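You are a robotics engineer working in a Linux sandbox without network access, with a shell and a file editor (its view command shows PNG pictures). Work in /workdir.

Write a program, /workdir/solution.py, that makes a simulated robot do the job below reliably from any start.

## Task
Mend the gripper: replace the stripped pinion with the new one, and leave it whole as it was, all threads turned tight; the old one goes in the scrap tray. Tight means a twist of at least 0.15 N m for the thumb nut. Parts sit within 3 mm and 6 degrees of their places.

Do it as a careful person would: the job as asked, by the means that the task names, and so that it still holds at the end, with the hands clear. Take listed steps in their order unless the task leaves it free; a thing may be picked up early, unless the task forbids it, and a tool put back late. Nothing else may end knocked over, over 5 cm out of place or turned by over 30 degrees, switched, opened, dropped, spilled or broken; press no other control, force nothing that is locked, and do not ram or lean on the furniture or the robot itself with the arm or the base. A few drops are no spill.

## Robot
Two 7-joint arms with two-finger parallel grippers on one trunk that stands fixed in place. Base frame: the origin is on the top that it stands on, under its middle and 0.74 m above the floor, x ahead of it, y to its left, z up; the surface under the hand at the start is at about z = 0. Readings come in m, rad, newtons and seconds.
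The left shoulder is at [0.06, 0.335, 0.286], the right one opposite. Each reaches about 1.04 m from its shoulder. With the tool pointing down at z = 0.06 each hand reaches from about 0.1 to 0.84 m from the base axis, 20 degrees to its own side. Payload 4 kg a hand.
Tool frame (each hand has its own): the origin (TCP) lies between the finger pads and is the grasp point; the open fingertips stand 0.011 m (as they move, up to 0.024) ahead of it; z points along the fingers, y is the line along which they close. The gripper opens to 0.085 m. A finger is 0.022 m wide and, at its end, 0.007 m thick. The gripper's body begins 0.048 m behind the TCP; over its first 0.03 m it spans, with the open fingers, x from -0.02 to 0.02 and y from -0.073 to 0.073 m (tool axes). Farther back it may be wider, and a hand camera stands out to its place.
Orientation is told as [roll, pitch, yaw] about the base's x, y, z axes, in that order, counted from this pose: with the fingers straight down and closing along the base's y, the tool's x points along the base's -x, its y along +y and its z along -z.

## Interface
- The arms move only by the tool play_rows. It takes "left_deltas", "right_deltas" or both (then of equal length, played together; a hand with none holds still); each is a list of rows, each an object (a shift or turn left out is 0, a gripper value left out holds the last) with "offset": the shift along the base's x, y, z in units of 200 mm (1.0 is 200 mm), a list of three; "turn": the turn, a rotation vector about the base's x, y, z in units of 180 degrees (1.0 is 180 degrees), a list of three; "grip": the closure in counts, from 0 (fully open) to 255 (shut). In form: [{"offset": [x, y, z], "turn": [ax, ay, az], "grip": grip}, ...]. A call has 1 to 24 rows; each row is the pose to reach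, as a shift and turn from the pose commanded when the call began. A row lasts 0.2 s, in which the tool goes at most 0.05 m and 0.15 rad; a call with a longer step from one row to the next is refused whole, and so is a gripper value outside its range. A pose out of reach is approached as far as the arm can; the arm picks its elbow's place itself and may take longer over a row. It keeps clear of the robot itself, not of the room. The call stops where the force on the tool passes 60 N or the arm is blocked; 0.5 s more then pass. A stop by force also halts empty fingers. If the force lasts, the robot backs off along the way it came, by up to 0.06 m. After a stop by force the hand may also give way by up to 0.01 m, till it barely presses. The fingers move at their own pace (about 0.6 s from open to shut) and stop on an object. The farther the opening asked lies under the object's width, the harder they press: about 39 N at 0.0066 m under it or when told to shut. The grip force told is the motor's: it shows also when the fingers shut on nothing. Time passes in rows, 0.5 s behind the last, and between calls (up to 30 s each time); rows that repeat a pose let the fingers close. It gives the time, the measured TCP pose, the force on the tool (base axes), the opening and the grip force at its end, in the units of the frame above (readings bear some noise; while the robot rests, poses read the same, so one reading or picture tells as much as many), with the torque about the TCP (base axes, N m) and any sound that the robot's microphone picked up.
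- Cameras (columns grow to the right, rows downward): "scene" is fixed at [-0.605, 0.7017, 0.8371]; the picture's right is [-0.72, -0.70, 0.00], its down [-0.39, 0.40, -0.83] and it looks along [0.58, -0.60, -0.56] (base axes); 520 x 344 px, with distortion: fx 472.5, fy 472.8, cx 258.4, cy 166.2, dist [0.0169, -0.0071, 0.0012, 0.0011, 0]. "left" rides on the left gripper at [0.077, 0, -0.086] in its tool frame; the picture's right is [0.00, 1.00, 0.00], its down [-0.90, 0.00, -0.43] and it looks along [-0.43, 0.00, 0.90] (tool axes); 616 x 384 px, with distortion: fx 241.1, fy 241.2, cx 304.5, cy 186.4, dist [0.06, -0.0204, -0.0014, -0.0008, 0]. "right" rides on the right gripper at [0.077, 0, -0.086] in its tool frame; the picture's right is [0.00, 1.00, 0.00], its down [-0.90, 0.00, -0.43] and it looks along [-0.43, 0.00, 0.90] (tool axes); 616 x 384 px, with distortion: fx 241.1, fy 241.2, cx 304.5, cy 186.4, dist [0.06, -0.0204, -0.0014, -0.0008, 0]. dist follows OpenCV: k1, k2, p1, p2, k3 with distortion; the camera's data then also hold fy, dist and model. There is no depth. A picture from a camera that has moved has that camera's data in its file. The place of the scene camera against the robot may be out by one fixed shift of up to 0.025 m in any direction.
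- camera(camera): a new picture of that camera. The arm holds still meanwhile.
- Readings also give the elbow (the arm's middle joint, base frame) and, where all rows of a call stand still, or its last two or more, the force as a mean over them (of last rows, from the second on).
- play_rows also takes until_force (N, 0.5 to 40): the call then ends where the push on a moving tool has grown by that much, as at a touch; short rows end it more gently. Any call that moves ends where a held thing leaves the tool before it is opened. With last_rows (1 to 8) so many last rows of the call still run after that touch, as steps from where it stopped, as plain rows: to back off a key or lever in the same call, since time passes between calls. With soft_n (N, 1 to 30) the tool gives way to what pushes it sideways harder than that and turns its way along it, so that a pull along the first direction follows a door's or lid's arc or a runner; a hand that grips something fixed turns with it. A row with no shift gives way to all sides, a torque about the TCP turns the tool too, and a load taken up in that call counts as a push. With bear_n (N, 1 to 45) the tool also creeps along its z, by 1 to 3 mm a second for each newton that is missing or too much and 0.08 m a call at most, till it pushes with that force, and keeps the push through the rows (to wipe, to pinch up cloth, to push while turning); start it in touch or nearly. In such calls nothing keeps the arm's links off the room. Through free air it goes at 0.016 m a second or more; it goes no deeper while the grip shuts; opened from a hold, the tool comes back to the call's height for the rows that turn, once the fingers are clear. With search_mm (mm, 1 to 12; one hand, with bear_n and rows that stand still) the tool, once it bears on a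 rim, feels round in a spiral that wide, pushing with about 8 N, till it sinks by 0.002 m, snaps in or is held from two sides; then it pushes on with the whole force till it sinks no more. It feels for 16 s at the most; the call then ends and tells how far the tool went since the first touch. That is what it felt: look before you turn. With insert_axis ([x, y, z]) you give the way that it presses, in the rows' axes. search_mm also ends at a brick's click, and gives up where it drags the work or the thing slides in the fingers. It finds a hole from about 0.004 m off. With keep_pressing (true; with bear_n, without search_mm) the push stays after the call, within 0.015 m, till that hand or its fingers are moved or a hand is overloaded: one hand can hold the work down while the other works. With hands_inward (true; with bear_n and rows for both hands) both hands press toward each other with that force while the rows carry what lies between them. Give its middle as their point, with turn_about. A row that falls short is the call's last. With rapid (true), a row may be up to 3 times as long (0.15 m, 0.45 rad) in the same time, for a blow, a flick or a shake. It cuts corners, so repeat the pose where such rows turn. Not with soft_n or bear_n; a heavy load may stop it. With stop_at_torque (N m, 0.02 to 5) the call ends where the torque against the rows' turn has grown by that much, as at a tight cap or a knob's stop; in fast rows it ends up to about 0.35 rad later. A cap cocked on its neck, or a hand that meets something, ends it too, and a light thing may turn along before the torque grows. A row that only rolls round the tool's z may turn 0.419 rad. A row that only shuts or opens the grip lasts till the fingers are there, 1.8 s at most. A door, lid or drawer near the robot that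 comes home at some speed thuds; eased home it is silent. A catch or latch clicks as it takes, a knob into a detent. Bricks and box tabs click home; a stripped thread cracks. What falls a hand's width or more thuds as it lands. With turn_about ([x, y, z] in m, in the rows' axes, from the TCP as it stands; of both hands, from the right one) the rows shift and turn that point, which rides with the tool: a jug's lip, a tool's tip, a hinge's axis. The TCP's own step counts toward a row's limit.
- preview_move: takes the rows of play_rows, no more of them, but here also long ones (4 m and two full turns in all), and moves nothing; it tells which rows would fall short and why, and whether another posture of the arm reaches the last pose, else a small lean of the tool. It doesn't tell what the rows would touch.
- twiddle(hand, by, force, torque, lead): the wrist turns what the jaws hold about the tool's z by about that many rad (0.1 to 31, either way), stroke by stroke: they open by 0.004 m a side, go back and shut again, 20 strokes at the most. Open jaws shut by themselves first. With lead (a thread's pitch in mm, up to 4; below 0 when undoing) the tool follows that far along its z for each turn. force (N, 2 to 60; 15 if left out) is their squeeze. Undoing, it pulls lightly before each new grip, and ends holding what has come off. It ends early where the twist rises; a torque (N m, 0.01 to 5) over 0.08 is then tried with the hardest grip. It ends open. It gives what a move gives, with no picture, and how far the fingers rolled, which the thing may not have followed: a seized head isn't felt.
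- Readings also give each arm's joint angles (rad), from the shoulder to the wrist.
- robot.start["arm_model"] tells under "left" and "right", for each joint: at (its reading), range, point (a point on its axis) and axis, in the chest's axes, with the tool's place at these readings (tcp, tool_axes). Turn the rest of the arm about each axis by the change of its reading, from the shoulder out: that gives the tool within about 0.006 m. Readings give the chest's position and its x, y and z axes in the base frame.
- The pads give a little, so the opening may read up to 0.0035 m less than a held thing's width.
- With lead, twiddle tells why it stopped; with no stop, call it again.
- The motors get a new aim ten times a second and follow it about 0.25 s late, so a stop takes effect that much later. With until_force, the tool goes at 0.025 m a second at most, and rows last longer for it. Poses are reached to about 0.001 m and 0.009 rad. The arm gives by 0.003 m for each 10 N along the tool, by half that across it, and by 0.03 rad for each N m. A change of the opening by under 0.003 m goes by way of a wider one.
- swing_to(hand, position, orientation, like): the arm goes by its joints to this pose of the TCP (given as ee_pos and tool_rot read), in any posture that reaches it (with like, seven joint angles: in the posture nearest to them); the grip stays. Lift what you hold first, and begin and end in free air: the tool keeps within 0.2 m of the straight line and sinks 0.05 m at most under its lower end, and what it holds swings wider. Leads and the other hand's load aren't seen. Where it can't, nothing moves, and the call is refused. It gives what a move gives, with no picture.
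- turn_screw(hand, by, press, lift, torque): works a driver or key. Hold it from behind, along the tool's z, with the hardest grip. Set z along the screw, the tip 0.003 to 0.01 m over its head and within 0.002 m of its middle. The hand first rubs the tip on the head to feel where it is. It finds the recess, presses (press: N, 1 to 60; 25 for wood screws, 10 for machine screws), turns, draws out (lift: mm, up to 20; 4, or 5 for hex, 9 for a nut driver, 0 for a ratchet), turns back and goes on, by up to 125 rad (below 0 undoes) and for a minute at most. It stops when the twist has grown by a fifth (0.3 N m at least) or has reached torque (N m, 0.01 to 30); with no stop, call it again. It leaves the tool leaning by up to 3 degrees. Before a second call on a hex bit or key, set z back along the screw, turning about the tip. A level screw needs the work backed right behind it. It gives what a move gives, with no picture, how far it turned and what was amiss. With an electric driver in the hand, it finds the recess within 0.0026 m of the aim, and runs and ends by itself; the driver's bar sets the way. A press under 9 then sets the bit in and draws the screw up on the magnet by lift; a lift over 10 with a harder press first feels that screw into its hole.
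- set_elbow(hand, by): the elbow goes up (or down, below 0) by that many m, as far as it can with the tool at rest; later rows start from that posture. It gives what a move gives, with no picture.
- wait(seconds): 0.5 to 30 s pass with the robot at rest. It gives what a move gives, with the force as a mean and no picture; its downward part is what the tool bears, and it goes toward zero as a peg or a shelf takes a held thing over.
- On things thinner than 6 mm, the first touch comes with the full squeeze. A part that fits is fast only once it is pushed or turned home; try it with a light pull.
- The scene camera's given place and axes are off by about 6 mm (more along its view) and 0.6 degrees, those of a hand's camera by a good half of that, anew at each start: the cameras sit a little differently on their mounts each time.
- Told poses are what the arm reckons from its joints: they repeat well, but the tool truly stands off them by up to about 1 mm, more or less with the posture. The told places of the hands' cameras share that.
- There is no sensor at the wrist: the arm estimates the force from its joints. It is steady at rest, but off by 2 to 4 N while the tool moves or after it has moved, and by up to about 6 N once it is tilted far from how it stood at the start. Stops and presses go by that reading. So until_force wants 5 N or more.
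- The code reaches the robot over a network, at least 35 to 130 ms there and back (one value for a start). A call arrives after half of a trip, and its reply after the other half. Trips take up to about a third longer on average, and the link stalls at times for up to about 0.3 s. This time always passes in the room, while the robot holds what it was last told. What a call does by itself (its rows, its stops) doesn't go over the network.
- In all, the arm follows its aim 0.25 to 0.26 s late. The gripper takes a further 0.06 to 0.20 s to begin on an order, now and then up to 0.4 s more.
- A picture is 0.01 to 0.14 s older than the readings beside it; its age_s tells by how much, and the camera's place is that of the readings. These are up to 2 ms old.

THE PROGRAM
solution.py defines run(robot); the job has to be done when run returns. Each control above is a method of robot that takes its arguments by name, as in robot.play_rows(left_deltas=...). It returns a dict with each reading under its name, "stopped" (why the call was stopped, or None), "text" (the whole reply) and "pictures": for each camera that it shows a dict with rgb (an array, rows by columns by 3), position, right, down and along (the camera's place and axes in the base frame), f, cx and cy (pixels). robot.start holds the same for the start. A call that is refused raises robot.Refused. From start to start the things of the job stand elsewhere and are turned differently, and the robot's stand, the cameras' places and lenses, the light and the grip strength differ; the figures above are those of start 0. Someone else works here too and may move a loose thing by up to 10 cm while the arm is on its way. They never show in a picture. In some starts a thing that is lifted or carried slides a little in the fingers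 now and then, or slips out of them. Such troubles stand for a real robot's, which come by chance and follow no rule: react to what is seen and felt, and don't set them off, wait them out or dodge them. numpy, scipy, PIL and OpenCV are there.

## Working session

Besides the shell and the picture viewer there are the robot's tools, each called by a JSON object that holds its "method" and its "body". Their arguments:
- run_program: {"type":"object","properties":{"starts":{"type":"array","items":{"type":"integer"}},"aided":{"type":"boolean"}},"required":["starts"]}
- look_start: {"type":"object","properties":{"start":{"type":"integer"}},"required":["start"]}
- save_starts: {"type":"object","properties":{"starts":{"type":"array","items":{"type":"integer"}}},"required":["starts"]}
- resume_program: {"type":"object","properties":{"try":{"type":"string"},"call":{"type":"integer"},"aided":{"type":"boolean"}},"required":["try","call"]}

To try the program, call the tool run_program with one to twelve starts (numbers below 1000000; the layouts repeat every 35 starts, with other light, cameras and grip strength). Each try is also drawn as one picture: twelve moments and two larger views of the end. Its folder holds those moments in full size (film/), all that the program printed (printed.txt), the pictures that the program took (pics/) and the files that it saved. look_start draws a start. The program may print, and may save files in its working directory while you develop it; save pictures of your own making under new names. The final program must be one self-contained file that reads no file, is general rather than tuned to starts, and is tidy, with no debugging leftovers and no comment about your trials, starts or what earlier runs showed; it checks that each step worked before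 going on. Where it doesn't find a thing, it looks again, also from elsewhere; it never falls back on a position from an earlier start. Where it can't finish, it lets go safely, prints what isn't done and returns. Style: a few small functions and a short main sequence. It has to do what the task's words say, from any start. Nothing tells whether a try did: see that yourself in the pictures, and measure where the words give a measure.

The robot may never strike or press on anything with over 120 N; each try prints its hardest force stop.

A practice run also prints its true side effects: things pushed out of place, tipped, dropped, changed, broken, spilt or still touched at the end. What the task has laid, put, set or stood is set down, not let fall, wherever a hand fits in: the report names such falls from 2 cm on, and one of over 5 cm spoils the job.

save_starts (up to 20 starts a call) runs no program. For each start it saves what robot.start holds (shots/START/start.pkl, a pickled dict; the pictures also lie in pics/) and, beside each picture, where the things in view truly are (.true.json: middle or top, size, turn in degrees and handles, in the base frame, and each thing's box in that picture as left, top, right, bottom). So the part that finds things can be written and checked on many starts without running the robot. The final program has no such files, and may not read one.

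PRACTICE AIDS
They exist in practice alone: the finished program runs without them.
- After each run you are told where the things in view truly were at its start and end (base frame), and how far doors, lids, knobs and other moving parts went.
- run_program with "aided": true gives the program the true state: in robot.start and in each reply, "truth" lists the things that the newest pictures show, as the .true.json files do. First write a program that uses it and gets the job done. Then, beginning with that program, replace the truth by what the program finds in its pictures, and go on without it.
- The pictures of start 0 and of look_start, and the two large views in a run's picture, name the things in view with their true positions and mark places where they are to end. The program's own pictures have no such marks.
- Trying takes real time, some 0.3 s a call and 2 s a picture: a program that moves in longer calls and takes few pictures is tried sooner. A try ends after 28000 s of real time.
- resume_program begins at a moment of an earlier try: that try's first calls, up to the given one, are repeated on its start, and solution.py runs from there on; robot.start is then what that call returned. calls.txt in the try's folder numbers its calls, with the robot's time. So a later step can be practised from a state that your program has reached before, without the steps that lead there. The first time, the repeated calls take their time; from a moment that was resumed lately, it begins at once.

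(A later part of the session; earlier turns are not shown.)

```bash
cd /workdir && cat src/d_room.py src/e_kin.py src/f_arm.py
```

```text
# ------------------------------------------------------------------ the room

# Opposite corners of blocks that cover the gripper and the tray.
BLOCKS = {GRIPPER.name: [((-0.07, -0.05, -1), (0.07, 0.034, 0.031)), ((-0.043, -0.023, 0), (0.043, 0.023, 0.054)),
                         ((-0.027, -0.097, -1), (0.027, 0, 0.03)), ((-0.025, 0, -1), (0.025, 0.063, 0.05))],
          TRAY.name: [((-0.065, -0.05, -1), (0.065, 0.05, 0.03))]}


def column_gap(points, x, y, radius, top):
    out, up = length(points[..., :2] - (x, y)) - radius, points[..., 2] - top
    return np.hypot(np.maximum(out, 0), np.maximum(up, 0)) + np.minimum(np.maximum(out, up), 0)


def block_gap(points, low, high):
    out = np.maximum(low - points, points - high)
    return length(np.maximum(out, 0)) + np.minimum(out.max(-1), 0)


def robot_gaps(points):
    """Distances to the robot's mast and to the bases of its arms."""
    mast = np.minimum.reduce([column_gap(points, 0, 0, 0.025, 1.2), column_gap(points, 0, 0, 0.047, 0.1),
                              block_gap(points, (-0.11, -0.035, 0.09), (0.07, 0.035, 0.135))])
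    return [mast] + [column_gap(points, 0.06, y, 0.048, 0.335) for y in (-0.33, 0.33)]


def find_leaflet(views, free, work):
    """The leaflet's pose: a sheet with red drawings that faces the work and leans back from it."""
    face = np.array([(x, -0.0965 + 0.51 * z, z) for x in np.linspace(-0.195, 0.195, 7) for z in (0.012, 0.1, 0.2)])
    under = np.array([(x, y, 0) for x in np.linspace(-0.2, 0.2, 9) for y in (-0.085, -0.03)])
    around = np.array([(x, -0.11, 0) for x in np.linspace(-0.2, 0.2, 12)]
                      + [(x, y, 0) for x in (-0.225, 0.225) for y in (-0.09, -0.06, -0.03)])
    free = cv2.GaussianBlur(free.astype(np.float32), (0, 0), 1.5)
    maps = [(view, view.open * view.mask("pale"), view.open * cv2.GaussianBlur(view.mask("red"), (0, 0), 12))
            for view in views]

    def score(poses):
        turns = spin(poses[:, 2:] * Z).transpose(0, 2, 1)
        sheet, *ground = (poses[:, None] * (1, 1, 0) + points @ turns for points in (face, under, around))
        seen, pale, red = np.sum([[view.read(image, sheet).mean(1) for image in (view.open, *images)]
                                  for view, *images in maps], axis=0) + [[0.3], [0], [0]]
        inside, outside = (cv2.remap(free, np.float32((g - GROUND[0, 0])[..., :2] / CELL), None,
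                                     cv2.INTER_LINEAR).mean(1) for g in ground)
        facing = np.sum((poses * (1, 1, 0) - work) * turns[:, 1], axis=1) > 0
        return facing * pale / seen * np.minimum(red / seen / 0.04, 1) * (outside - 3 * inside)

    slope = np.dstack(np.gradient(cv2.GaussianBlur(free, (0, 0), 4))[::-1])
    rim = np.abs(free - 0.5) < 0.15
    back = -unit(slope[rim])
    poses = np.c_[GROUND[rim][:, :2] + 0.0965 * back, np.arctan2(-back[:, 0], back[:, 1])]
    poses = np.array([start + climb(lambda steps: score(start + steps), np.array([0.06, 0.06, 0.2]), 400)
                      for start in poses[np.argsort(-score(poses))[:240:20]]])
    best = poses[score(poses).argmax()]
    return upright([*best[:2], 0], best[2]) if score(poses).max() > 0.03 else None


class Room:
    """Where the table is free, what stands on it, and the wall behind it."""

    def __init__(self):
        self.free = np.zeros(GROUND.shape[:2], bool)
        self.leaflet = self.wall = None
        self.places, self.astray, self.refused = {}, {}, []

    def learn(self, views):
        for view in views:
            if not view.doubt:
                table = (from_above(view, "table") > 0.5).astype(np.uint8)
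                self.free |= cv2.morphologyEx(table, cv2.MORPH_OPEN, np.ones((5, 5))) > 0
        if GRIPPER.name in self.places and not self.leaflet:
            self.leaflet = find_leaflet(views, self.free, self.places[GRIPPER.name].p)
        if self.leaflet:
            table = GROUND[cv2.erode(self.free.astype(np.uint8), np.ones((11, 11))) > 0]
            backs = [spin(turn * Z) @ self.leaflet.R[:, 1] for turn in np.arange(-0.45, 0.45, 0.02)]
            back = min(backs, key=lambda way: np.ptp(table @ way))
            self.wall = back, max((table @ back).max() + 0.05, self.leaflet.p @ back + 0.12)

    def gaps(self, points):
        """Distances to everything tall."""
        gaps = robot_gaps(points)
        if self.leaflet:
            local = self.leaflet.inverse().at(points)
            slope = (local - (0, -0.0965, 0)) @ (0, -0.891, 0.454)
            gaps.append(np.maximum(block_gap(local, (-0.22, -0.1, -1), (0.22, 0.1, 0.27)), slope - 0.005))
            gaps.append(self.wall[1] - points @ self.wall[0])
        return gaps

    def low_gaps(self, points):
        """Distances to the table, the gripper and the tray."""
        gaps = [points[..., 2]]
        for name, blocks in BLOCKS.items():
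            if name in self.places:
                local = self.places[name].inverse().at(points)
                gaps.append(np.minimum.reduce([block_gap(local, *block) for block in blocks]))
        return gaps

    def clutter_gaps(self, points, skip):
        """Distances to all that is known to stand on the table, but for the part named."""
        gaps = [*self.gaps(points), *self.low_gaps(points)[1:]]
        for name, pose in self.places.items():
            if name != skip and name in PARTS:
                size = np.array(PARTS[name].grip.size)
                gaps.append(block_gap(pose.inverse().at(points), -size, size))
        return np.minimum.reduce(gaps)

    def room_at(self, skip):
        """For each cell, how far it is to anything that stands on the table or to the table's edge."""
        room = cv2.distanceTransform(self.free.astype(np.uint8), cv2.DIST_L2, 5) * CELL
        return np.minimum.reduce([room, *self.gaps(GROUND + 0.04 * Z), self.clutter_gaps(GROUND, skip)])

    def possible(self, thing):
        """The cells at which the thing may stand."""
        if thing.grip:
            return self.clutter_gaps(GROUND + 0.005 * Z, thing.name) > 0.006
        return np.minimum.reduce(self.gaps(GROUND + 0.015 * Z)) > 0.02


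# ------------------------------------------------------------------ the arms' postures

SIDES = {"left": 1.0, "right": -1.0}
SHOULDER, UPPER_ARM, FOREARM, HAND = np.array([0.06, 0.335, 0.286]), 0.4208, 0.3143, 0.3095
MAST = np.zeros(3)
JOINT_LIMITS = np.array([3.05, 2.19, 3.05, 2.53, 3.05, 2.04, 3.05])
SWIVELS = np.linspace(-1.35, 1.35, 19)
HALF_TURN = np.diag([-1.0, -1.0, 1.0])
# Balls (x, y, z, radius) in the tool's frame that cover the hand; the first is the fingers' end.
HAND_BALLS = np.array([(0, 0, 0.012, 0.026), (0, 0.042, -0.05, 0.028), (0, -0.042, -0.05, 0.028),
                       (0.077, 0, -0.095, 0.028), (0.055, 0, -0.165, 0.03), (-0.045, 0, -0.085, 0.025),
                       *[(0, 0, -z, 0.046) for z in (0.1, 0.15, 0.2, 0.255, 0.31)]])
RADII = np.r_[HAND_BALLS[:, 3], np.full(13, 0.046)]


def zyz_angles(turns, flip_beyond):
    first, last = np.arctan2(turns[:, 1, 2], turns[:, 0, 2]), np.arctan2(turns[:, 2, 1], -turns[:, 2, 0])
    angles = np.c_[first, np.arccos(np.clip(turns[:, 2, 2], -1, 1)), last]
    flip = np.any(np.abs(angles) > flip_beyond, axis=1, keepdims=True)
    return np.where(flip, wrapped(angles * (1, -1, 1) + (np.pi, 0, np.pi)), angles)


def postures(hand, tool):
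    """Joint angles that reach the pose, one row for each swivel of the elbow; None if out of reach."""
    mirror = np.array([1, SIDES[hand], 1])
    axes = tool.R * np.outer(mirror, mirror)
    reach = tool.p * mirror - HAND * axes[:, 2] - SHOULDER
    span = length(reach)
    if not 0.15 < span < UPPER_ARM + FOREARM - 0.002:
        return None
    ahead = reach / span
    out = unit(np.cross(Z, ahead))
    bend = np.outer(np.cos(SWIVELS), np.cross(ahead, out)) + np.outer(np.sin(SWIVELS), out)
    along = (UPPER_ARM ** 2 - FOREARM ** 2 + span ** 2) / (2 * span)
    elbow = along * ahead + np.sqrt(UPPER_ARM ** 2 - along ** 2) * bend
    upper, fore, hinge = unit(elbow), unit(reach - elbow), np.cross(bend, ahead)
    shoulder = zyz_angles(np.stack([np.cross(hinge, upper), hinge, upper], 2), (9, 9, np.pi / 2))
    wrist = zyz_angles(np.stack([np.cross(hinge, fore), hinge, fore], 1) @ axes @ HALF_TURN, (2.2, 9, 9))
    return np.c_[shoulder * (-1, 1, 1), np.arccos(np.sum(upper * fore, 1)), wrist]


def links(joints):
    """The left arm's upper arm, forearm and tool axes, for each row of joint angles."""
    upper = Rotation.from_euler("ZYZ", joints[:, :3] * (-1, 1, 1)).as_matrix()
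    fore = upper @ spin(joints[:, 3:4] * Y)
    tool = fore @ Rotation.from_euler("ZYZ", joints[:, 4:]).as_matrix() @ HALF_TURN
    return UPPER_ARM * upper[:, None, :, 2], FOREARM * fore[:, None, :, 2], tool


def tool_at(hand, joints):
    mirror = np.array([1, SIDES[hand], 1])
    upper, fore, axes = map(np.squeeze, links(joints[None]))
    return Pose((SHOULDER + upper + fore + HAND * axes[:, 2]) * mirror, axes * np.outer(mirror, mirror))


def balls(hand, joints):
    """The middles of the balls that cover hand and arm, for each row of joint angles."""
    upper, fore, tool = links(joints)
    points = np.hstack([upper + fore + (HAND_BALLS[:, :3] + HAND * Z) @ tool.transpose(0, 2, 1),
                        upper + fore * np.linspace(0, 0.85, 7)[:, None], upper * np.linspace(0.4, 0.9, 6)[:, None]])
    return (SHOULDER + points) * (1, SIDES[hand], 1)


def strains(room, hand, joints):
    """How near each posture is to obstacles and joint limits: each that is met adds one."""
    points = balls(hand, joints)
    other_arm = column_gap(points, SHOULDER[0], -SIDES[hand] * SHOULDER[1], 0.05, 0.76)
    gaps = [(gap - RADII).min(1) / 0.016 for gap in (*room.gaps(points), other_arm)]
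    gaps += [(gap - RADII)[:, 1:].min(1) / 0.008 for gap in room.low_gaps(points)]
    slack = np.c_[JOINT_LIMITS - np.abs(joints), joints[:, 3] - 0.1] / 0.11
    return np.exp(-np.maximum(np.c_[np.transpose(gaps), slack], -6)).sum(1)


def best_posture(room, hand, tool):
    """The least strain with which the hand reaches the pose, and the joint angles for it."""
    joints = postures(hand, tool)
    if joints is None:
        return 999.0, None
    cost = strains(room, hand, joints) + 0.1 * SWIVELS ** 2 + 0.025 * joints[:, 6] ** 2
    return cost.min(), joints[cost.argmin()]


def strain(room, hand, *tools):
    return max(best_posture(room, hand, tool)[0] for tool in tools)


def between(start, end, pace, turn_pace):
    """Poses in even steps from just after start to end."""
    step = start.step_to(end)
    count = int(np.ceil(max(length(step[:3]) / pace, length(step[3:]) / turn_pace, 1)))
    return [start.nudged(step * k / count) for k in range(1, count + 1)]


def path_strain(room, hand, corners, limit=999.0):
    worst = 0.0
    for start, end in zip(corners, corners[1:]):
        for tool in between(start, end, 0.04, 0.35):
            worst = max(worst, strain(room, hand, tool))
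            if worst > limit:
                return worst
    return worst


def pointing_down(p, yaw, tilt=0.0):
    """The tool's pose at p; a tilt raises the camera's side of the hand."""
    return Pose(np.array(p, float), spin(yaw * Z) @ spin(tilt * Y) @ TOOL_DOWN)


def heading(tool):
    return np.arctan2(-tool.R[0, 1], tool.R[1, 1])


def facing_out(hand, p, tilt=0.0):
    """The pose at p, pointing down, at which the wrist is in the middle of its range."""
    away = p - SHOULDER * (1, SIDES[hand], 1)
    return pointing_down(p, np.arctan2(away[1], away[0]) + np.pi, tilt)


def twist(hand, tool):
    """How far the wrist is wound from the middle of its range."""
    return wrapped(heading(tool) - heading(facing_out(hand, tool.p)))


def azimuth(hand, p):
    """In which direction a place lies from the shoulder: 0 is ahead, and the arm's own side is positive."""
    return np.arctan2(SIDES[hand] * p[1] - SHOULDER[1], p[0] - SHOULDER[0])


def outward(hand, direction, radius):
    """A high pose in that direction from the shoulder."""
    place = SHOULDER * (1, 1, 0) + radius * spin(direction * Z) @ X + 0.42 * Z
    return facing_out(hand, place * (1, SIDES[hand], 1))


def legs(corners, longest):
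    """Postures in steps that turn no joint but the last by more than `longest`."""
    return np.vstack([np.linspace(start, end, int(np.abs(end - start)[:6].max() / longest) + 2)[1:]
                      for start, end in zip(corners, corners[1:])])


def joint_way(room, hand, start, end):
    """The cost of a swing and the postures on its way; the arm tucks itself in where it has to."""
    first, last = (best_posture(room, hand, outward(hand, azimuth(hand, tool_at(hand, joints).p), 0.15))[1]
                   for joints in (start, end))
    ways = [start, end], [start, first, end], [start, last, end], [start, first, last, end]
    cost, way = min(((strains(room, hand, legs(way, 0.1)).max() + 0.08 * len(way), way) for way in ways), key=cost_of)
    return cost, legs(way, 1.2)


def cost_of(option):
    return option[0]


# ------------------------------------------------------------------ moving an arm

HIGH = 0.37        # the TCP's height for swings, over everything on the table
EASY = 0.9         # a strain up to which a pose needs no second thought


def backed(tool, by):
    return tool.shifted(-by * tool.R[:, 2])


def corners_of(x, y, z):
    return np.array([(a, b, c) for a in x for b in y for c in z])


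class Arm:
    """One arm with its gripper and camera."""

    def __init__(self, robot, hand, room):
        self.robot, self.hand, self.room, self.reply = robot, hand, room, robot.start
        self.pose = self.measured()
        self.held, self.trail = None, []
        self.mounts, self.lens, self.view = [], None, None

    def reading(self, name):
        return self.reply[f"{self.hand}_{name}"]

    def measured(self):
        turn = Rotation.from_euler("xyz", self.reading("tool_rot")).as_matrix()
        return Pose(np.array(self.reading("ee_pos")), turn @ TOOL_DOWN)

    @property
    def opening(self):
        return self.reading("gripper_width")

    @property
    def joints(self):
        return np.array(self.reading("joint angles"))

    @property
    def wound(self):
        """The wrist's twist, which may be over half a turn."""
        joint = -SIDES[self.hand] * self.joints[6]
        return joint + wrapped(twist(self.hand, self.pose) - joint)

    def call(self, control, aim=None, **arguments):
        """Run a control and keep track of the commanded pose. Gives the reason of a stop, if any."""
        try:
            self.reply = getattr(self.robot, control)(**arguments)
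        except self.robot.Refused as refusal:
            raise Setback(f"{control} was refused: {refusal}")
        stop = self.reply["stopped"] or next((key for key in self.reply if "out of reach" in key), "")
        self.pose = self.measured()
        if aim and not stop and length(aim.p - self.pose.p) < 0.002:
            self.pose = aim.towards(self.pose, 0.25)
        return stop

    def rows(self, tools):
        steps = [self.pose.step_to(tool) for tool in tools]
        return [{"offset": list(step[:3] / 0.2), "turn": list(step[3:] / np.pi)} for step in steps]

    def play(self, tools, closure=None, **options):
        rows = [row if closure is None else dict(row, grip=closure) for row in self.rows(tools)]
        stop = self.call("play_rows", tools[-1], **{f"{self.hand}_deltas": rows}, **options)
        self.check_hold()
        return stop

    def check_hold(self):
        if self.held and self.opening < self.held.thing.grip.width - 0.005:
            name, self.held = self.held.thing.name, None
            self.room.astray[name] = self.pose.p * (1, 1, 0)
            raise Setback(f"the {name} slipped out of the fingers")

    def move(self, *corners, pace=0.04):
        tools = [tool for start, end in zip((self.pose, *corners), corners)
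                 for tool in between(start, end, pace, 0.13)]
        for first in range(0, len(tools), 24):
            stop = self.play(tools[first:first + 24])
            if stop:
                raise Setback(f"the {self.hand} arm was stopped: {stop}")

    def feel(self, goal, force=6):
        """Go to the goal slowly, or until the tool meets something. Gives the distance left."""
        way = unit(goal.p - self.pose.p)
        self.play(between(self.pose, goal, 0.005, 0.1)[:24], until_force=force)
        return (goal.p - self.pose.p) @ way

    def roll_to(self, tool):
        """Spin the wrist on the spot to the heading of a pose nearby, and go there."""
        angle = twist(self.hand, tool) - self.wound
        self.play([self.pose.turned(turn * Z) for turn in np.linspace(0, angle, int(abs(angle) / 0.38) + 2)[1:]])
        self.move(tool)

    def open(self, width):
        self.held = None
        self.play([self.pose], closure=int(np.clip(round(255 * (1 - width / 0.085)), 0, 255)))

    def shut_on(self, thing):
        self.play([self.pose], closure=255)
        if abs(self.opening - thing.grip.width) > 0.003:
            raise Setback(f"the fingers missed the {thing.name}")

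    def grasp(self, hold):
        self.shut_on(hold.thing)
        self.held = hold

    def reaches(self, corners):
        reply = self.robot.preview_move(**{f"{self.hand}_deltas": self.rows(corners)})
        return not any("would fall short" in key for key in reply)

    def routes(self, goal):
        """Ways to the goal that do not wind the wrist past its end, the short ones first."""
        ends = np.array([(*tool.p, np.arcsin(tool.R[2, 0]), twist(self.hand, tool)) for tool in (self.pose, goal)])
        ends[0, 4] = self.wound
        if np.ptp(ends[:, 4]) < 2.2:
            yield [goal]
        ends[:, 2] = ends[:, 2].max()
        shifts = corners_of(*[(0, -0.06, 0.06, -0.13, 0.13)] * 2, (0, 0.06, 0.14))
        for shift in sorted(shifts, key=lambda shift: length(shift * (1, 1, 3))):
            for share in 1.0, 0.3:
                yield [facing_out(self.hand, via[:3] + shift, via[3]).turned(share * via[4] * Z)
                       for via in np.linspace(*ends, 4)[1:3]] + [goal]

    def go_low(self, goal):
        """Go to a pose without rising much, if there is such a way. Tells whether there was."""
        limit = max(EASY, strain(self.room, self.hand, self.pose, goal) + 0.3)
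        clear = (route for route in self.routes(goal)
                 if path_strain(self.room, self.hand, [self.pose, *route], limit) <= limit)
        route = next(filter(self.reaches, islice(clear, 6)), None)
        if route:
            self.trail = [*route[::-1], self.pose]
            self.move(*route, pace=0.03 if self.held else 0.04)
        return bool(route)

    def retreat(self):
        """Leave a place with no room overhead by the way the arm came. Tells whether it did."""
        trail, self.trail = self.trail, []
        above = self.pose.shifted((HIGH - self.pose.p[2]) * Z)
        if trail and path_strain(self.room, self.hand, [self.pose, above]) > EASY and self.reaches(trail):
            self.move(*trail)
            return True
        return False

    def travel(self, goal):
        """Go to a pose clear of the table: low and direct if possible, else over the top."""
        if self.pose.p[2] < HIGH - 0.03 and (self.go_low(goal) or self.retreat() and self.go_low(goal)):
            return
        self.swing(self.perch(goal), best_posture(self.room, self.hand, goal)[1])
        if not self.reaches([goal]):
            self.room.refused.append((self.hand, goal))
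            raise Setback(f"the {self.hand} arm cannot reach {goal.p.round(2)}")
        self.move(goal)

    def perch(self, tool):
        """A high pose with a clear straight way to this one."""
        best, least = None, np.inf
        for shift in corners_of(*[(0, -0.08, 0.08, -0.17, 0.17)] * 2, [max(0, HIGH - tool.p[2])]):
            for high in (tool.shifted(shift), pointing_down(tool.p + shift, heading(tool))):
                extra = 2 * length(shift[:2])
                cost = extra + strain(self.room, self.hand, high)
                cost += path_strain(self.room, self.hand, [tool, high], least - cost)
                if cost < least:
                    best, least = high, cost
        return best

    def swing(self, goal, near=None):
        """Rise, then swing to a high pose, in an easy posture that is not far from `near`."""
        self.retreat()
        if self.pose.p[2] < HIGH - 0.01:
            self.move(self.perch(self.pose))
        joints = postures(self.hand, goal)
        if joints is None:
            raise Setback(f"the {self.hand} arm cannot reach {goal.p.round(2)}")
        bias = SWIVELS ** 2 if near is None else np.sum((joints - near)[:, [0, 2]] ** 2, axis=1)
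        end = joints[np.argmin(strains(self.room, self.hand, joints) + 0.2 * bias)]
        for via in joint_way(self.room, self.hand, self.joints, end)[1][:-1]:
            self.swing_to(tool_at(self.hand, via), via)
        self.swing_to(goal, end)

    def swing_to(self, goal, like):
        angles = Rotation.from_matrix(goal.R @ TOOL_DOWN).as_euler("xyz")
        stop = self.call("swing_to", goal, hand=self.hand, position=list(goal.p), orientation=list(angles),
                         like=list(like))
        self.check_hold()
        if stop:
            raise Setback(f"the {self.hand} arm was stopped: {stop}")

    def look(self):
        self.view = view = View(self.robot.camera(camera=self.hand)["pictures"][self.hand])
        self.mounts.append(self.measured().inverse() @ view.told)
        view.open[350:] = 0
        self.correct(view)
        return view

    def correct(self, view):
        """Put the camera where the fingers show it to be, and leave the hand out of the picture."""
        if self.lens is None:
            return
        first = self.mounts[0]
        mount = first.nudged(np.mean([first.step_to(mount) for mount in self.mounts], axis=0))
        view.tool = view.told @ mount.inverse()
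        view.camera = view.tool @ self.lens
        half, tip = self.opening / 2, fingertip(self.opening)
        for side in (-1, 1):
            pad = corners_of((-0.013, 0.011), side * (half + np.array([-0.001, 0.01])), (tip + 0.002, tip - 0.04))
            links = corners_of((-0.02, 0.02), side * (half + np.array([0, 0.035])), (tip - 0.04, -0.065))
            view.hide(view.tool.at(pad))
            view.hide(view.tool.at(np.vstack([links, [(0.005, side * (half + 0.013), tip)]])))
        if self.held:
            x, y, z = np.array(self.held.thing.grip.size) + 0.002
            view.hide((view.tool @ self.held.tool.inverse()).at(corners_of((-x, x), (-y, y), (-0.002, z))))

    def calibrate(self, views):
        """Find where the camera sits on the hand from pictures of its open fingers."""
        blend = copy.copy(views[0])
        blend.rgb, blend.camera = np.mean([view.rgb for view in views], axis=0), self.mounts[0]
        blend.open = np.ones_like(blend.open)
        outline = [("dark", pads(self.opening))]
        seen, _ = fit(blend, outline, upright((0, 0, 0)), (0.009, 0.009, 0.012, 0, 0, 0), (3, 1.5))
        seen, share = fit(blend, outline, seen, (0.001, 0.001, 0.001, 0, 0, 0.015), (1.4, 0.8))
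        self.lens = seen.inverse() @ self.mounts[0] if share > 0.4 else self.mounts[0]
        for view in views:
            self.correct(view)
```

```bash
cd /workdir && cat src/g_plan.py src/h_bench.py
```

```text
# ------------------------------------------------------------------ choosing hand, grip and place

CARRY = 0.06       # how high over the table a part is carried, just clear of the gripper
ANY_TURN = np.arange(12) * np.pi / 6
TILTS = (0.0, 0.25, -0.25, 0.5, -0.5, 0.75, 1.0)

# A way to hold a thing: the tool's pose in the thing's frame, and its tilt.
Hold = namedtuple("Hold", "thing tool tilt")
# A place for a thing, with the turns about the upright that are as good.
Site = namedtuple("Site", "pose turns")
# Who moves a thing, held how, from which pose to which.
Plan = namedtuple("Plan", "cost hand hold source goal")


def hold_of(thing, yaw=0.0, tilt=0.0):
    corner = -np.clip(tilt / 0.5, -1, 1) * 0.007
    tool = pointing_down(Z * (thing.grip.tips + (0.0105 - abs(corner)) * abs(np.sin(tilt))), yaw, tilt)
    return Hold(thing, tool.shifted(-tool.R @ (corner, 0, fingertip(thing.grip.width))), tilt)


def site_of(thing, pose):
    """Where a part lies, with the turns that change nothing about it."""
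    return Site(pose, [0.0] if thing is COVER else ANY_TURN)


def seat_of(room, thing):
    turns = {COVER.name: [0.0]}.get(thing.name, ANY_TURN if thing in NUTS else ANY_TURN[[0, 6]])
    return Site(room.places[GRIPPER.name] @ upright(thing.seat), turns)


def pinch(room, hold, tool):
    """How near the open fingers come to whatever lies round the part."""
    reach, tip = hold.thing.grip.opening / 2 + 0.004, fingertip(hold.thing.grip.opening)
    points = tool.at(corners_of((-0.007, 0.007), (-reach, reach), [tip]))
    return np.exp(min(-(room.clutter_gaps(points, hold.thing.name).min() - 0.004) / 0.002, 2))


def ease(room, site, options):
    """For each hand and hold: the least strain at the site, and the thing's pose that goes with it."""
    def cost(hand, hold, pose):
        tool = pose @ hold.tool
        refused = sum(hand == h and length(tool.step_to(other) / np.repeat([0.12, 0.4], 3)) < 1
                      for h, other in room.refused)
        cramped = pinch(room, hold, tool) if pose.p[2] < 0.002 else 0
        return strain(room, hand, tool, backed(tool, 0.07)) + 0.4 * abs(hold.tilt) + 2 * refused + cramped

    poses = [site.pose.turned(turn * Z) for turn in site.turns]
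    return [min(((cost(hand, hold, pose), pose) for pose in poses), key=cost_of) for hand, hold in options]


def reach_strain(room, hand, place):
    return min(strain(room, hand, facing_out(hand, place).turned(turn * Z)) for turn in (0, -1.2, 1.2))


def detour(room, hand, start, end):
    """What it costs if a part cannot be carried low and straight between two places."""
    way = np.linspace(start, end, 9)[1:-1] * (1, 1, 0) + (CARRY + 0.03) * Z
    return 0.7 * any(reach_strain(room, hand, place) > 2 * EASY for place in way)


def plans(room, thing, source, goals, tilts=TILTS, hands=tuple(SIDES)):
    """For each goal, the best way to move the thing there from its source."""
    options = [(hand, hold_of(thing, yaw, tilt)) for hand in hands for tilt in tilts
               for yaw in ((0, np.pi) if thing is COVER else (0,))]
    starts = sorted(zip(ease(room, source, options), options), key=lambda pair: pair[0][0])[:6]
    starts, options = zip(*starts)

    def best(goal):
        extra = {hand: detour(room, hand, source.pose.p, goal.pose.p) for hand in hands}
        return min((Plan(max(start[0], end[0]) + 0.2 * (start[0] + end[0]) + extra[hand], hand, hold, start[1], end[1])
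                    for (hand, hold), start, end in zip(options, starts, ease(room, goal, options))), key=cost_of)
    return [best(goal) for goal in goals]


def resting_places(room, thing, hand, most=5):
    """Free places near the gripper at which that hand works easily, the best first."""
    gripper = room.places[GRIPPER.name]
    places, space = GROUND[::4, ::4].reshape(-1, 3), room.room_at(thing.name)[::4, ::4].ravel() - thing.radius
    cost = np.exp(-np.maximum(space - 0.01, -0.04) / 0.011) + 5 * length(places - gripper.p)
    near = np.argsort(cost)[:200]
    places, cost = places[near], cost[near]
    cost += [reach_strain(room, hand, place + 0.04 * Z) for place in places]
    cost += azimuth(hand, places.T) < azimuth(hand, MAST)
    found = []
    for place in places[np.argsort(cost)]:
        if len(found) < most and all(length(place - site.pose.p) > 0.05 for site in found):
            found.append(Site(upright(place, gripper.yaw), ANY_TURN))
    return found


def best_plan(options, source):
    """The plan of least strain, where a short way counts too."""
    return min(options, key=lambda plan: plan.cost + 2 * length(plan.goal.p - source.p))


def look_pose(gripper, turn):
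    """From here the hand's camera sees the whole gripper, and the fingers close across its cover."""
    tool = gripper @ pointing_down(0.115 * Z, turn)
    return tool.shifted(-0.033 * tool.R[:, 0])


def stance(room, hand):
    """The strain of working on the gripper with this hand, and from which of its two ends."""
    gripper = room.places[GRIPPER.name]
    return min((strain(room, hand, look_pose(gripper, turn), gripper @ pointing_down(0.055 * Z, turn))
                + max(sweep(room, hand, gripper.at(nut.seat) + 0.028 * Z)[0] for nut in NUTS), turn)
               for turn in (0.0, np.pi))


def sweep(room, hand, place):
    """The easiest sweep of the wrist at this place: its cost, the yaw of its middle and its width."""
    yaws = np.arange(24) * np.pi / 12
    tools = [pointing_down(place, yaw) for yaw in yaws]
    each = np.array([strain(room, hand, tool) + 3 * max(abs(twist(hand, tool)) - 2.1, 0) for tool in tools])
    options = []
    for half, extra in (6, 0.0), (4, 0.3), (3, 0.6):
        worst = np.max([np.roll(each, k) for k in range(-half, half + 1)], axis=0)
        options.append((worst.min() + extra, yaws[worst.argmin()], half * 0.5))
    return min(options)


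def rest_pose(room, hand, joints):
    """Where an idle arm waits: out to its side, as far as the room allows."""
    def cost(direction):
        there, posture = best_posture(room, hand, outward(hand, direction, 0.28))
        return there + joint_way(room, hand, joints, posture)[0] + 0.5 * abs(direction - np.pi / 2)
    return outward(hand, min(np.arange(-1.2, 2.5, 0.2), key=cost), 0.28)


def viewpoint(room, hand, place):
    """The strain of an easy pose near a place in the air, and that pose."""
    return min(((strain(room, hand, tool) + 4 * length(tool.p - place), tool)
                for shift in corners_of(*[(0, -0.07, 0.07)] * 2, [0]) for turn in (0, -1.2, 1.2)
                for tool in [facing_out(hand, place + shift).turned(turn * Z)]), key=cost_of)


# ------------------------------------------------------------------ finding and moving things

class Bench:
    """The two arms, and what they know of the things on the table."""

    def __init__(self, robot):
        self.robot, self.room = robot, Room()
        self.places = self.room.places
        self.arms = {hand: Arm(robot, hand, self.room) for hand in SIDES}
        self.fitted = {part.name for part in (*NUTS, COVER, OLD_PINION)}
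        self.parked, self.blanks = set(), []
        self.fitter = self.end = None

    def use(self, hand):
        """That arm, with the other one out of its way."""
        for other in self.arms.values():
            if other.hand != hand and other.hand not in self.parked:
                other.swing(rest_pose(self.room, other.hand, other.joints))
                self.parked.add(other.hand)
        self.parked.discard(hand)
        return self.arms[hand]

    def scene(self):
        return View(self.robot.camera(camera="scene")["pictures"]["scene"], doubt=0.01)

    def survey(self):
        """Look over the table with every camera, and choose the hand that works on the gripper."""
        arms = sorted(self.arms.values(), key=lambda arm: SIDES[arm.hand] * arm.pose.p[1])
        views = {arm: [arm.look()] for arm in arms}
        fixed = [self.scene()]
        for arm in arms:
            arm.move(arm.pose.shifted(max(HIGH - arm.pose.p[2], 0) * Z))
        for x, y, z, tilt in (0.30, 0.19, 0.40, 0.0), (0.14, 0.17, 0.42, -0.15):
            for arm in arms:
                arm.swing(pointing_down((x, SIDES[arm.hand] * y, z), np.pi, tilt))
                views[arm].append(arm.look())
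        for arm in arms:
            arm.calibrate(views[arm])
        self.parked.clear()
        views = sum(views.values(), fixed + [self.scene()])
        for thing in GRIPPER, TRAY, NEW_PINION:
            self.find(thing, chain([views], self.look_round()))
            self.room.learn(views)
        _, self.end, self.fitter = min((*stance(self.room, hand), hand) for hand in SIDES)

    def look_round(self):
        """Ever new pictures, from all round."""
        for direction in -0.9, -1.7, 0.0, -2.5, 0.9:
            for hand in SIDES:
                if strain(self.room, hand, outward(hand, direction, 0.22)) < 2 * EASY:
                    self.use(hand).swing(outward(hand, direction, 0.22))
                    yield [self.arms[hand].look(), self.scene()]

    def look_over(self, place):
        """Pictures from over a place, a near one and a wide one."""
        for height in 0.2, 0.33:
            options = {hand: viewpoint(self.room, hand, place + height * Z) for hand in SIDES}
            arm = self.use(min(options, key=lambda hand: options[hand][0] + (hand in self.parked)))
            arm.travel(options[arm.hand][1])
            yield [arm.look()]

    def find(self, thing, looks, cells=True):
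        """Take the thing to be where the first of these sets of pictures that shows it does."""
        misses = sum(length(GROUND - place) < 0.03 for name, place in self.blanks if name == thing.name)
        for views in looks:
            self.room.learn(views)
            for pose in sightings(views, thing, cells & (misses < 2) & self.room.possible(thing)):
                self.places[thing.name] = pose
                return
        raise Setback(f"the {thing.name} was not found")

    def search(self, thing, place):
        """Look for a thing that has left its place, nearby at first."""
        try:
            self.find(thing, self.look_over(place), length(GROUND - place) < 0.2)
        except Setback:
            self.find(thing, self.look_round(), length(GROUND - place) < 0.45)

    def sight(self, arm, thing):
        """Note where the hand's camera shows the thing now. Gives how far that is from where it was."""
        view, was = arm.look(), self.places[thing.name]
        pose = spot(view, thing, was, self.room.possible(thing))
        if pose is None:
            self.blanks.append((thing.name, was.p))
            self.search(thing, was.p)
            return np.inf
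        self.places[thing.name] = pose
        self.room.learn([view])
        return length(pose.p - was.p)

    def inspect(self):
        """Bring the working hand over the gripper and see exactly how that stands."""
        for _ in range(5):
            arm = self.use(self.fitter)
            arm.travel(look_pose(self.places[GRIPPER.name], self.end))
            if self.sight(arm, GRIPPER) < 0.012:
                return arm
        raise Setback("the gripper could not be made out")

    def hover(self, arm, tool, height):
        """Go over a pose on the gripper and make sure that this still stands where it was seen."""
        arm.travel(tool.shifted(height * Z))
        view, was = arm.look(), self.places[GRIPPER.name]
        pose = pin_down(view, GRIPPER, was)
        if pose is None or length(pose.p - was.p) > 0.0045 or abs(wrapped(pose.yaw - was.yaw)) > 0.04:
            raise Setback("the gripper is not where it was")

    def approach(self, thing, goals, **limits):
        """Bring a hand close to a part on the table, in a way that suits one of the goals."""
        for _ in range(6):
            pose = self.places[thing.name]
            plan = best_plan(plans(self.room, thing, site_of(thing, pose), goals, **limits), pose)
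            if plan.cost > 10:
                self.blanks += 2 * [(thing.name, pose.p)]
                self.search(thing, self.places[GRIPPER.name].p)
                continue
            arm, turn = self.use(plan.hand), pose.inverse() @ plan.source

            def tool():
                return self.places[thing.name] @ turn @ plan.hold.tool
            arm.open(thing.grip.opening)
            arm.travel(backed(tool(), 0.08))
            if self.sight(arm, thing) < 0.025:
                arm.move(backed(tool(), 0.045))
                if self.sight(arm, thing) < 0.005:
                    return arm, plan, tool()
                self.withdraw(arm)
        raise Setback(f"the {thing.name} could not be made out")

    def fetch(self, thing, goals, **limits):
        """Pick a part up from the table. Gives the arm that holds it and the pose to put it in."""
        arm, plan, tool = self.approach(thing, goals, **limits)
        self.pick(arm, plan.hold, tool)
        return arm, plan.goal

    def pick(self, arm, hold, tool):
        arm.move(backed(tool, 0.03))
        if arm.feel(tool) > 0.003:
            raise Setback(f"something is in the way of the {hold.thing.name}")
        arm.grasp(hold)
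        self.lift(arm)

    def lift(self, arm):
        self.places.pop(arm.held.thing.name, None)
        self.fitted.discard(arm.held.thing.name)
        height = (arm.pose @ arm.held.tool.inverse()).p[2]
        arm.move(arm.pose.shifted(max(CARRY - height, 0) * Z), pace=0.006 if height > 0.01 else 0.02)

    def set_down(self, arm, pose):
        thing, tool = arm.held.thing, pose @ arm.held.tool
        arm.travel(tool.shifted((CARRY - pose.p[2]) * Z))
        arm.move(tool.shifted(0.03 * Z))
        if arm.feel(tool.shifted(-0.005 * Z)) > 0.013:
            self.room.free &= length(GROUND - pose.p) > thing.radius
            raise Setback(f"something is in the way of the {thing.name}")
        self.places[thing.name] = pose
        self.let_go(arm, thing.grip.width + 0.012)

    def put_aside(self, arm, goals=None):
        """Set the held part down at the easiest of some places, by default on the table nearby."""
        def cost(option):
            step = arm.pose.step_to(option[1] @ arm.held.tool)
            return option[0] + 4 * length(step[:3]) + 0.05 * length(step[3:])

        goals = goals or resting_places(self.room, arm.held.thing, arm.hand)
        self.set_down(arm, min((ease(self.room, goal, [(arm.hand, arm.held)])[0] for goal in goals), key=cost)[1])

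    def let_go(self, arm, opening):
        arm.open(opening)
        self.withdraw(arm)

    def withdraw(self, arm):
        if arm.pose.p[2] < 0.1:
            arm.move(backed(arm.pose, min(0.11 - arm.pose.p[2], 0.06)), pace=0.02)

    def tidy(self):
        """After a setback: empty the hands, take them off the work, and find what has gone astray."""
        self.blanks.clear()
        for arm in self.arms.values():
            if arm.held:
                self.lift(arm)
                self.put_aside(arm)
            elif arm.pose.p[2] < 0.1:
                self.let_go(arm, arm.opening + 0.008)
        for name, place in list(self.room.astray.items()):
            self.search(PARTS[name], place)
            arm, _, _ = self.approach(PARTS[name], [site_of(PARTS[name], self.places[name])])
            del self.room.astray[name]
            self.withdraw(arm)
```

```bash
cd /workdir && cat src/i_job.py src/z_debug.py; cat build.sh mk.sh lg.sh
```

```text
# ------------------------------------------------------------------ the thumb nuts

PITCH, TURNS = 0.001, 6
THREAD = PITCH * TURNS
NUT_OPENING = 0.036


def over_stud(bench, nut, way):
    """The tool's pose on the seated nut at the start of a long stroke that way round, and the stroke's angle."""
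    place = bench.places[GRIPPER.name].at(nut.seat) + hold_of(nut).tool.p
    _, middle, width = sweep(bench.room, bench.fitter, place)
    return pointing_down(place, middle + way * width / 2), width


def across_cover(room, hand, nut):
    """The tool's pose on the seated nut for short strokes; across the cover the fingers pass the pinion's hub."""
    def cost(yaw):
        tools = [seat @ hold_of(nut, yaw + turn).tool for turn in (-0.6, 0, 0.6)]
        wound = max(abs(twist(hand, tool)) for tool in tools)
        return strain(room, hand, *tools) + 4 * max(wound - 2.5, 0) + 0.1 * wound + 1.5 * np.sin(yaw) ** 2

    seat = seat_of(room, nut).pose
    return seat @ hold_of(nut, min(np.arange(24) * np.pi / 12, key=cost)).tool


def straddle(bench, nut):
    """Put the open fingers round a nut on its stud."""
    arm = bench.inspect()
    seat = seat_of(bench.room, nut).pose
    if top_shows(arm.view, nut, seat.shifted(0.002 * Z)) < 0.4:
        bench.fitted.discard(nut.name)
        bench.room.astray[nut.name] = seat.p * (1, 1, 0)
        raise Setback(f"the {nut.name} has left its stud")
    tool = across_cover(bench.room, arm.hand, nut)
    arm.open(NUT_OPENING)
    bench.hover(arm, tool, 0.03)
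    if arm.feel(tool) > 0.003:
        raise Setback(f"something is in the way of the {nut.name}")
    return arm, tool


def screwed(tool, angle):
    """A pose carried along the thread by a clockwise turn."""
    return tool.turned(-angle * Z).shifted(-PITCH * angle / (2 * np.pi) * Z)


def wrench(arm, nut, tool, angle, **limit):
    """A slow, hard stroke about a pose. Gives its stop, if any.

    The hand bears down so that the gripper stays put, as hard as the strength of its grip can spare.
    """
    arm.roll_to(tool.turned(angle / 2 * Z))
    arm.shut_on(nut)
    push = np.clip(0.8 * (arm.reading("grip_force") - 24), 1, 14)
    stop = arm.play([screwed(arm.pose, turn) for turn in np.r_[0, 0, np.linspace(0, angle, 21)]], bear_n=push, **limit)
    arm.open(NUT_OPENING)
    arm.move(arm.pose.shifted(0.01 * Z))
    return stop


def run_thread(bench, arm, nut, turns):
    """Spin a loose nut down its whole thread, or up if the turns are negative, in long strokes."""
    way = np.sign(turns)
    tool, width = over_stud(bench, nut, way)
    ends = np.linspace(0, 2 * np.pi * turns, int(2 * np.pi * abs(turns) / width) + 2)
    for start, end in zip(ends, ends[1:]):
        height = THREAD * (way > 0) - PITCH * start / (2 * np.pi)
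        arm.roll_to(tool.shifted(min(height, THREAD) * Z))
        arm.shut_on(nut)
        arm.move(*[screwed(arm.pose, turn) for turn in np.linspace(0, end - start, 25)[1:]])
        arm.open(NUT_OPENING)


def unscrew(bench, nut):
    if nut.name in bench.fitted:
        arm, across = straddle(bench, nut)
        wrench(arm, nut, across, -1.1)
        run_thread(bench, arm, nut, -TURNS - 0.5)
        arm.roll_to(across.shifted(THREAD * Z))
        arm.grasp(hold_of(nut))
        arm.move(across.shifted((THREAD + 0.012) * Z), pace=0.004)
        if not pin_down(arm.look(), GRIPPER, bench.places[GRIPPER.name]):
            arm.move(across.shifted(THREAD * Z), pace=0.004)
            arm.open(NUT_OPENING)
            raise Setback(f"the {nut.name} does not come off")
        bench.lift(arm)
        bench.put_aside(arm)


def check_in_hand(view, hold):
    """Make sure that the picture shows the held part as the fingers took it."""
    pose, view.open[:] = view.tool @ hold.tool.inverse(), 1
    seen, share = fit(view, hold.thing.fine[-1:], pose, on_table(0.005, 0))
    seen, _ = fit(view, hold.thing.fine, seen, on_table(0, hold.thing.period / 2 + 1e-6))
    note(None, f"in hand {((seen.p - pose.p) @ view.tool.R * 1000).round(1)} {share:.2f} {seen.yaw - pose.yaw:.2f}")
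    if length(seen.p - pose.p) > 0.0022 or abs(wrapped(seen.yaw - pose.yaw)) > 0.08:
        raise Setback(f"the {hold.thing.name} has slid in the fingers")


def screw_on(bench, nut):
    """Put the nut on its stud and spin it nearly home."""
    arm, _ = bring(bench, nut)
    tool, _ = over_stud(bench, nut, 1)
    bench.hover(arm, tool, CARRY - nut.seat[2])
    check_in_hand(arm.view, arm.held)
    if arm.feel(tool.shifted((THREAD - 0.003) * Z), force=5) > 0.006:
        raise Setback(f"the {nut.name} does not go on its stud")
    arm.held = None
    bench.fitted.add(nut.name)
    run_thread(bench, arm, nut, TURNS - 0.2)
    bench.withdraw(arm)


def tighten(bench, nut):
    """Turn the nut hard until its resistance has stopped three strokes, since the torque reads noisily."""
    if nut.name not in bench.fitted:
        screw_on(bench, nut)
    arm, tool = straddle(bench, nut)
    stops = 0
    for _ in range(16):
        stops += bool(wrench(arm, nut, tool, 1.1, stop_at_torque=0.3))
        if stops == 3:
            return bench.withdraw(arm)
    raise Setback(f"the {nut.name} does not get tight")


# ------------------------------------------------------------------ the cover and the pinions

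def lift_out(bench, thing, opening):
    arm = bench.inspect()
    hold = hold_of(thing, bench.end)
    tool = seat_of(bench.room, thing).pose @ hold.tool
    arm.open(opening)
    bench.hover(arm, tool, 0.04)
    bench.pick(arm, hold, tool)
    return arm


def remove_cover(bench):
    if COVER.name in bench.fitted:
        bench.put_aside(lift_out(bench, COVER, 0.052))


def tray_site(room):
    return Site(upright(room.places[TRAY.name].p + 0.004 * Z), ANY_TURN)


def take_old_pinion(bench):
    """Get the old pinion into a hand that reaches the tray, by way of the table if need be."""
    room, tray = bench.room, tray_site(bench.room)
    if OLD_PINION.name in bench.fitted:
        arm = lift_out(bench, OLD_PINION, 0.028)
        direct = ease(room, tray, [(arm.hand, arm.held)])[0][0] + detour(room, arm.hand, arm.pose.p, tray.pose.p)
        if direct < EASY:
            return arm
        onward = {plans(room, OLD_PINION, site, [tray])[0].cost: site
                  for site in resting_places(room, OLD_PINION, arm.hand, 8)}
        if direct < min(onward):
            return arm
        bench.put_aside(arm, [site for cost, site in onward.items() if cost < min(onward) + 0.3])
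    return bench.fetch(OLD_PINION, [tray])[0]


def scrap_pinion(bench):
    arm = take_old_pinion(bench)
    for _ in range(4):
        pose = ease(bench.room, tray_site(bench.room), [(arm.hand, arm.held)])[0][1]
        bench.use(arm.hand).travel((pose @ arm.held.tool).shifted(CARRY * Z))
        if bench.sight(arm, TRAY) < 0.02:
            bench.set_down(arm, upright(tray_site(bench.room).pose.p, pose.yaw))
            arm.look()
            return
    raise Setback("the tray could not be made out")


def bring(bench, thing):
    """Take a part in the working hand, by way of a place in its reach if need be."""
    bench.inspect()
    room, limits = bench.room, dict(tilts=[0.0], hands=[bench.fitter])
    for _ in range(2):
        source = site_of(thing, bench.places[thing.name])
        direct = plans(room, thing, source, [seat_of(room, thing)], **limits)[0].cost
        if direct > 1.4 * EASY:
            stages = resting_places(room, thing, bench.fitter)
            if min(plans(room, thing, source, stages), key=cost_of).cost < direct - 0.3:
                bench.set_down(*bench.fetch(thing, stages))
    return bench.fetch(thing, [seat_of(room, thing)], **limits)


def wriggles(arm, thing):
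    """Ever stronger ways to coax a part into its seat, each after it was felt not to have gone in."""
    yield
    yield arm.play([arm.pose] * 4, bear_n=8)
    for angle in (0.1, 0.2) if thing is NEW_PINION else ():
        yield arm.play([arm.pose.turned(angle * k * Z) for k in (0.5, 1, 0.5, 0, -0.5, -1, -0.5, 0)], bear_n=6)
    yield arm.play([arm.pose] * 3, bear_n=8, search_mm=3)


def insert(bench, thing, opening, slack):
    """Fit a part, which counts as in once it is less than `slack` short of its seat."""
    if thing.name in bench.fitted:
        return
    arm, seat = bring(bench, thing)
    tool = seat @ arm.held.tool
    bench.hover(arm, tool, CARRY - thing.seat[2])
    if thing is NEW_PINION:
        check_in_hand(arm.view, arm.held)
    arm.move(tool.shifted(0.022 * Z))
    for _ in wriggles(arm, thing):
        short = arm.feel(arm.pose.shifted((tool.p[2] - 0.008 - arm.pose.p[2]) * Z)) - 0.008
        note(None, f"short {short * 1000:.1f}")
        if short < slack:
            arm.move(arm.pose.shifted(0.0008 * Z))
            bench.fitted.add(thing.name)
            return bench.let_go(arm, opening)
    raise Setback(f"the {thing.name} does not go in")


def finish(bench):
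    arm = bench.inspect()
    arm.move(arm.perch(arm.pose))


# ------------------------------------------------------------------ the job

STEPS = [("look over the table", Bench.survey),
         *[(f"take off the {nut.name}", unscrew, nut) for nut in NUTS],
         ("take off the cover", remove_cover),
         ("put the old pinion in the scrap tray", scrap_pinion),
         ("fit the new pinion", insert, NEW_PINION, 0.028, 0.003),
         ("put the cover back", insert, COVER, 0.052, 0.007),
         *[(f"screw the {nut.name} tight", tighten, nut) for nut in NUTS],
         ("look at the work", finish)]


def attempt(bench, step, *arguments, tries=5):
    """Do a step, and after a setback tidy up and begin it again. Tells whether it was done."""
    for count in range(tries):
        try:
            if count:
                bench.tidy()
            step(bench, *arguments)
            return True
        except Setback as setback:
            print("Setback:", setback)
            note(bench, f"SETBACK {setback}")
    return False


def run(robot):
    bench = Bench(robot)
    for index, (name, step, *arguments) in enumerate(STEPS):
        note(bench, name)
        if not attempt(bench, step, *arguments):
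            bench.room.astray.clear()
            attempt(bench, Bench.tidy, tries=2)
            print("Not done:", "; ".join(name for name, *_ in STEPS[index:]))
            return
    print("The gripper is mended.")


# ---- development only
import pickle, time, traceback, sys
_LOG = open('log.txt', 'w'); _SHOTS = []; _T = {}; _STATE = {'step': '', 't': 0, 'n': 0}
def log(*a):
    print(*a, file=_LOG); _LOG.flush()
def note(bench, name):
    if bench is None: return log('    ', name)
    _STATE['step'] = name; _STATE['bench'] = bench
    log(f"==== {name} t={_STATE['t']} cpu={time.process_time():.0f} fitter={bench.fitter}")
def _fmt(t):
    c = t.get('centre') or t.get('top')
    return f"{t['name'][:8]}{c} y{t.get('yaw') or 0:.0f}" + (f" T{t['tilt']}" if t.get('tilt') else '')
class _Robot:
    def __init__(s, r): s._r = r; s.start = r.start; s.Refused = r.Refused
    def __getattr__(s, name):
        f = getattr(s._r, name)
        def g(**k):
            try: r = f(**k)
            except s._r.Refused as e:
                log('  REFUSED', name, str(e)[:300]); raise
            _STATE['n'] += 1
            _STATE['t'] = r.get('time', _STATE['t'])
            if name == 'camera':
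                _STATE['truth'] = r.get('truth'); _STATE['pic'] = r['pictures'][k['camera']]
                log(f"  #{_STATE['n']} pic {k['camera']}", *[_fmt(t) for t in r.get('truth', []) if t['name'] not in ('leaflet', 'calculator', 'hex key set', 'safety goggles') and 'centre' in t])
            elif name == 'preview_move':
                bad = [v for kk, v in r.items() if 'fall short' in kk]
                if bad: log('  preview short', str(bad)[:200])
            else:
                h = k.get('hand') or ('left' if 'left_deltas' in k else 'right')
                opts = {a: b for a, b in k.items() if a not in ('left_deltas', 'right_deltas', 'hand', 'position', 'orientation', 'like')}
                ex = {a: b for a, b in r.items() if not a.startswith(('left_', 'right_', 'chest')) and a not in ('text', 'truth', 'pictures', 'time') and b is not None and 'joints allow' not in a}
                log(f"  #{_STATE['n']} t{r['time']} {name[:5]} {h[0]} {opts or ''} p{r[h+'_ee_pos']} r{r[h+'_tool_rot']} w{r[h+'_gripper_width']} g{r[h+'_grip_force']:.0f} F{r[h+'_contact_force']} Mz{r[h+'_moment'][2]} q7 {r[h+'_joint angles'][6]}", str(ex)[:330] if ex else '')
            return r
        return g
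_look = Arm.look
def _look2(self):
    v = _look(self)
    if True:
        b = _STATE.get('bench')
        _SHOTS.append(dict(n=_STATE['n'], step=_STATE['step'], hand=self.hand, pic={**_STATE['pic']}, camera=tuple(v.camera), tool=tuple(getattr(v, 'tool', v.camera)), open=np.packbits(v.open > 0.5),
            opening=self.opening, truth=_STATE.get('truth'), held=self.held and (self.held.thing.name, tuple(self.held.tool)), places={k: tuple(p) for k, p in b.places.items()}))
    return v
Arm.look = _look2
_spot = spot
def spot(view, thing, guess, allowed, *a, **k):
    p = _spot(view, thing, guess, allowed, *a, **k)
    if _SHOTS: _SHOTS[-1]['spot'] = (thing.name, tuple(guess), p and tuple(p))
    log('     spot', thing.name, guess.p.round(4), '->', p and f'{p.p.round(4)} {np.degrees(p.yaw):.1f}')
    return p
_wrench = wrench
def wrench(arm, *a, **k):
    r = _wrench(arm, *a, **k)
    log('     wrench', a[2], k)
    if a[2] > 0: arm.robot.camera(camera=arm.hand)
    return r
_run = run
def run(robot):
    try:
        _run(_Robot(robot))
    except Exception:
        traceback.print_exc(file=_LOG); print(traceback.format_exc()[-600:])
    log('end', _STATE['t'], 'cpu', time.process_time()); print('t', _STATE['t'], 'cpu', round(time.process_time()))
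    b = _STATE['bench']
    pickle.dump(dict(shots=_SHOTS, free=np.packbits(b.room.free), leaflet=b.room.leaflet and tuple(b.room.leaflet), wall=b.room.wall), open('D.pkl', 'wb'))
#!/bin/bash
cd /workdir
if [ "$1" = final ]; then cat src/[a-y]_*.py | grep -v '^ *note(' > solution.py; else cat src/[a-z]_*.py > solution.py; fi
python3 -m py_compile solution.py && python3 -m pyflakes solution.py 2>/dev/null; wc -l solution.py
#!/bin/bash
# mk.sh file : solution.py = library + experiment
cd /workdir; cat src/[a-y]_*.py | grep -v '^ *note(' > solution.py; cat $1 >> solution.py
#!/bin/bash
# lg.sh run start from-pattern nlines width
f=$(ls -d runs/$1*_start$2)/log.txt
sed -n "/$3/,\$p" $f | grep -v ' pic ' | sed -E "s/'stopped': //; s/stopped in row [0-9]+ \((left|right) hand\): the force on the tool changed.*/FORCE/; s/ \(1 is at the shoulder\)//g; s/; another posture of the arm reaches the last pose/ AP/; s/play_ //; s/, /,/g; s/0\././g" | awk '/preview short/{n++; if(n>1) next} !/preview short/{n=0} {print}' | { if [ "${4:0:1}" = "-" ]; then tail -n ${4:1}; else head -n ${4:-30}; fi; } | cut -c1-${5:-200}
```

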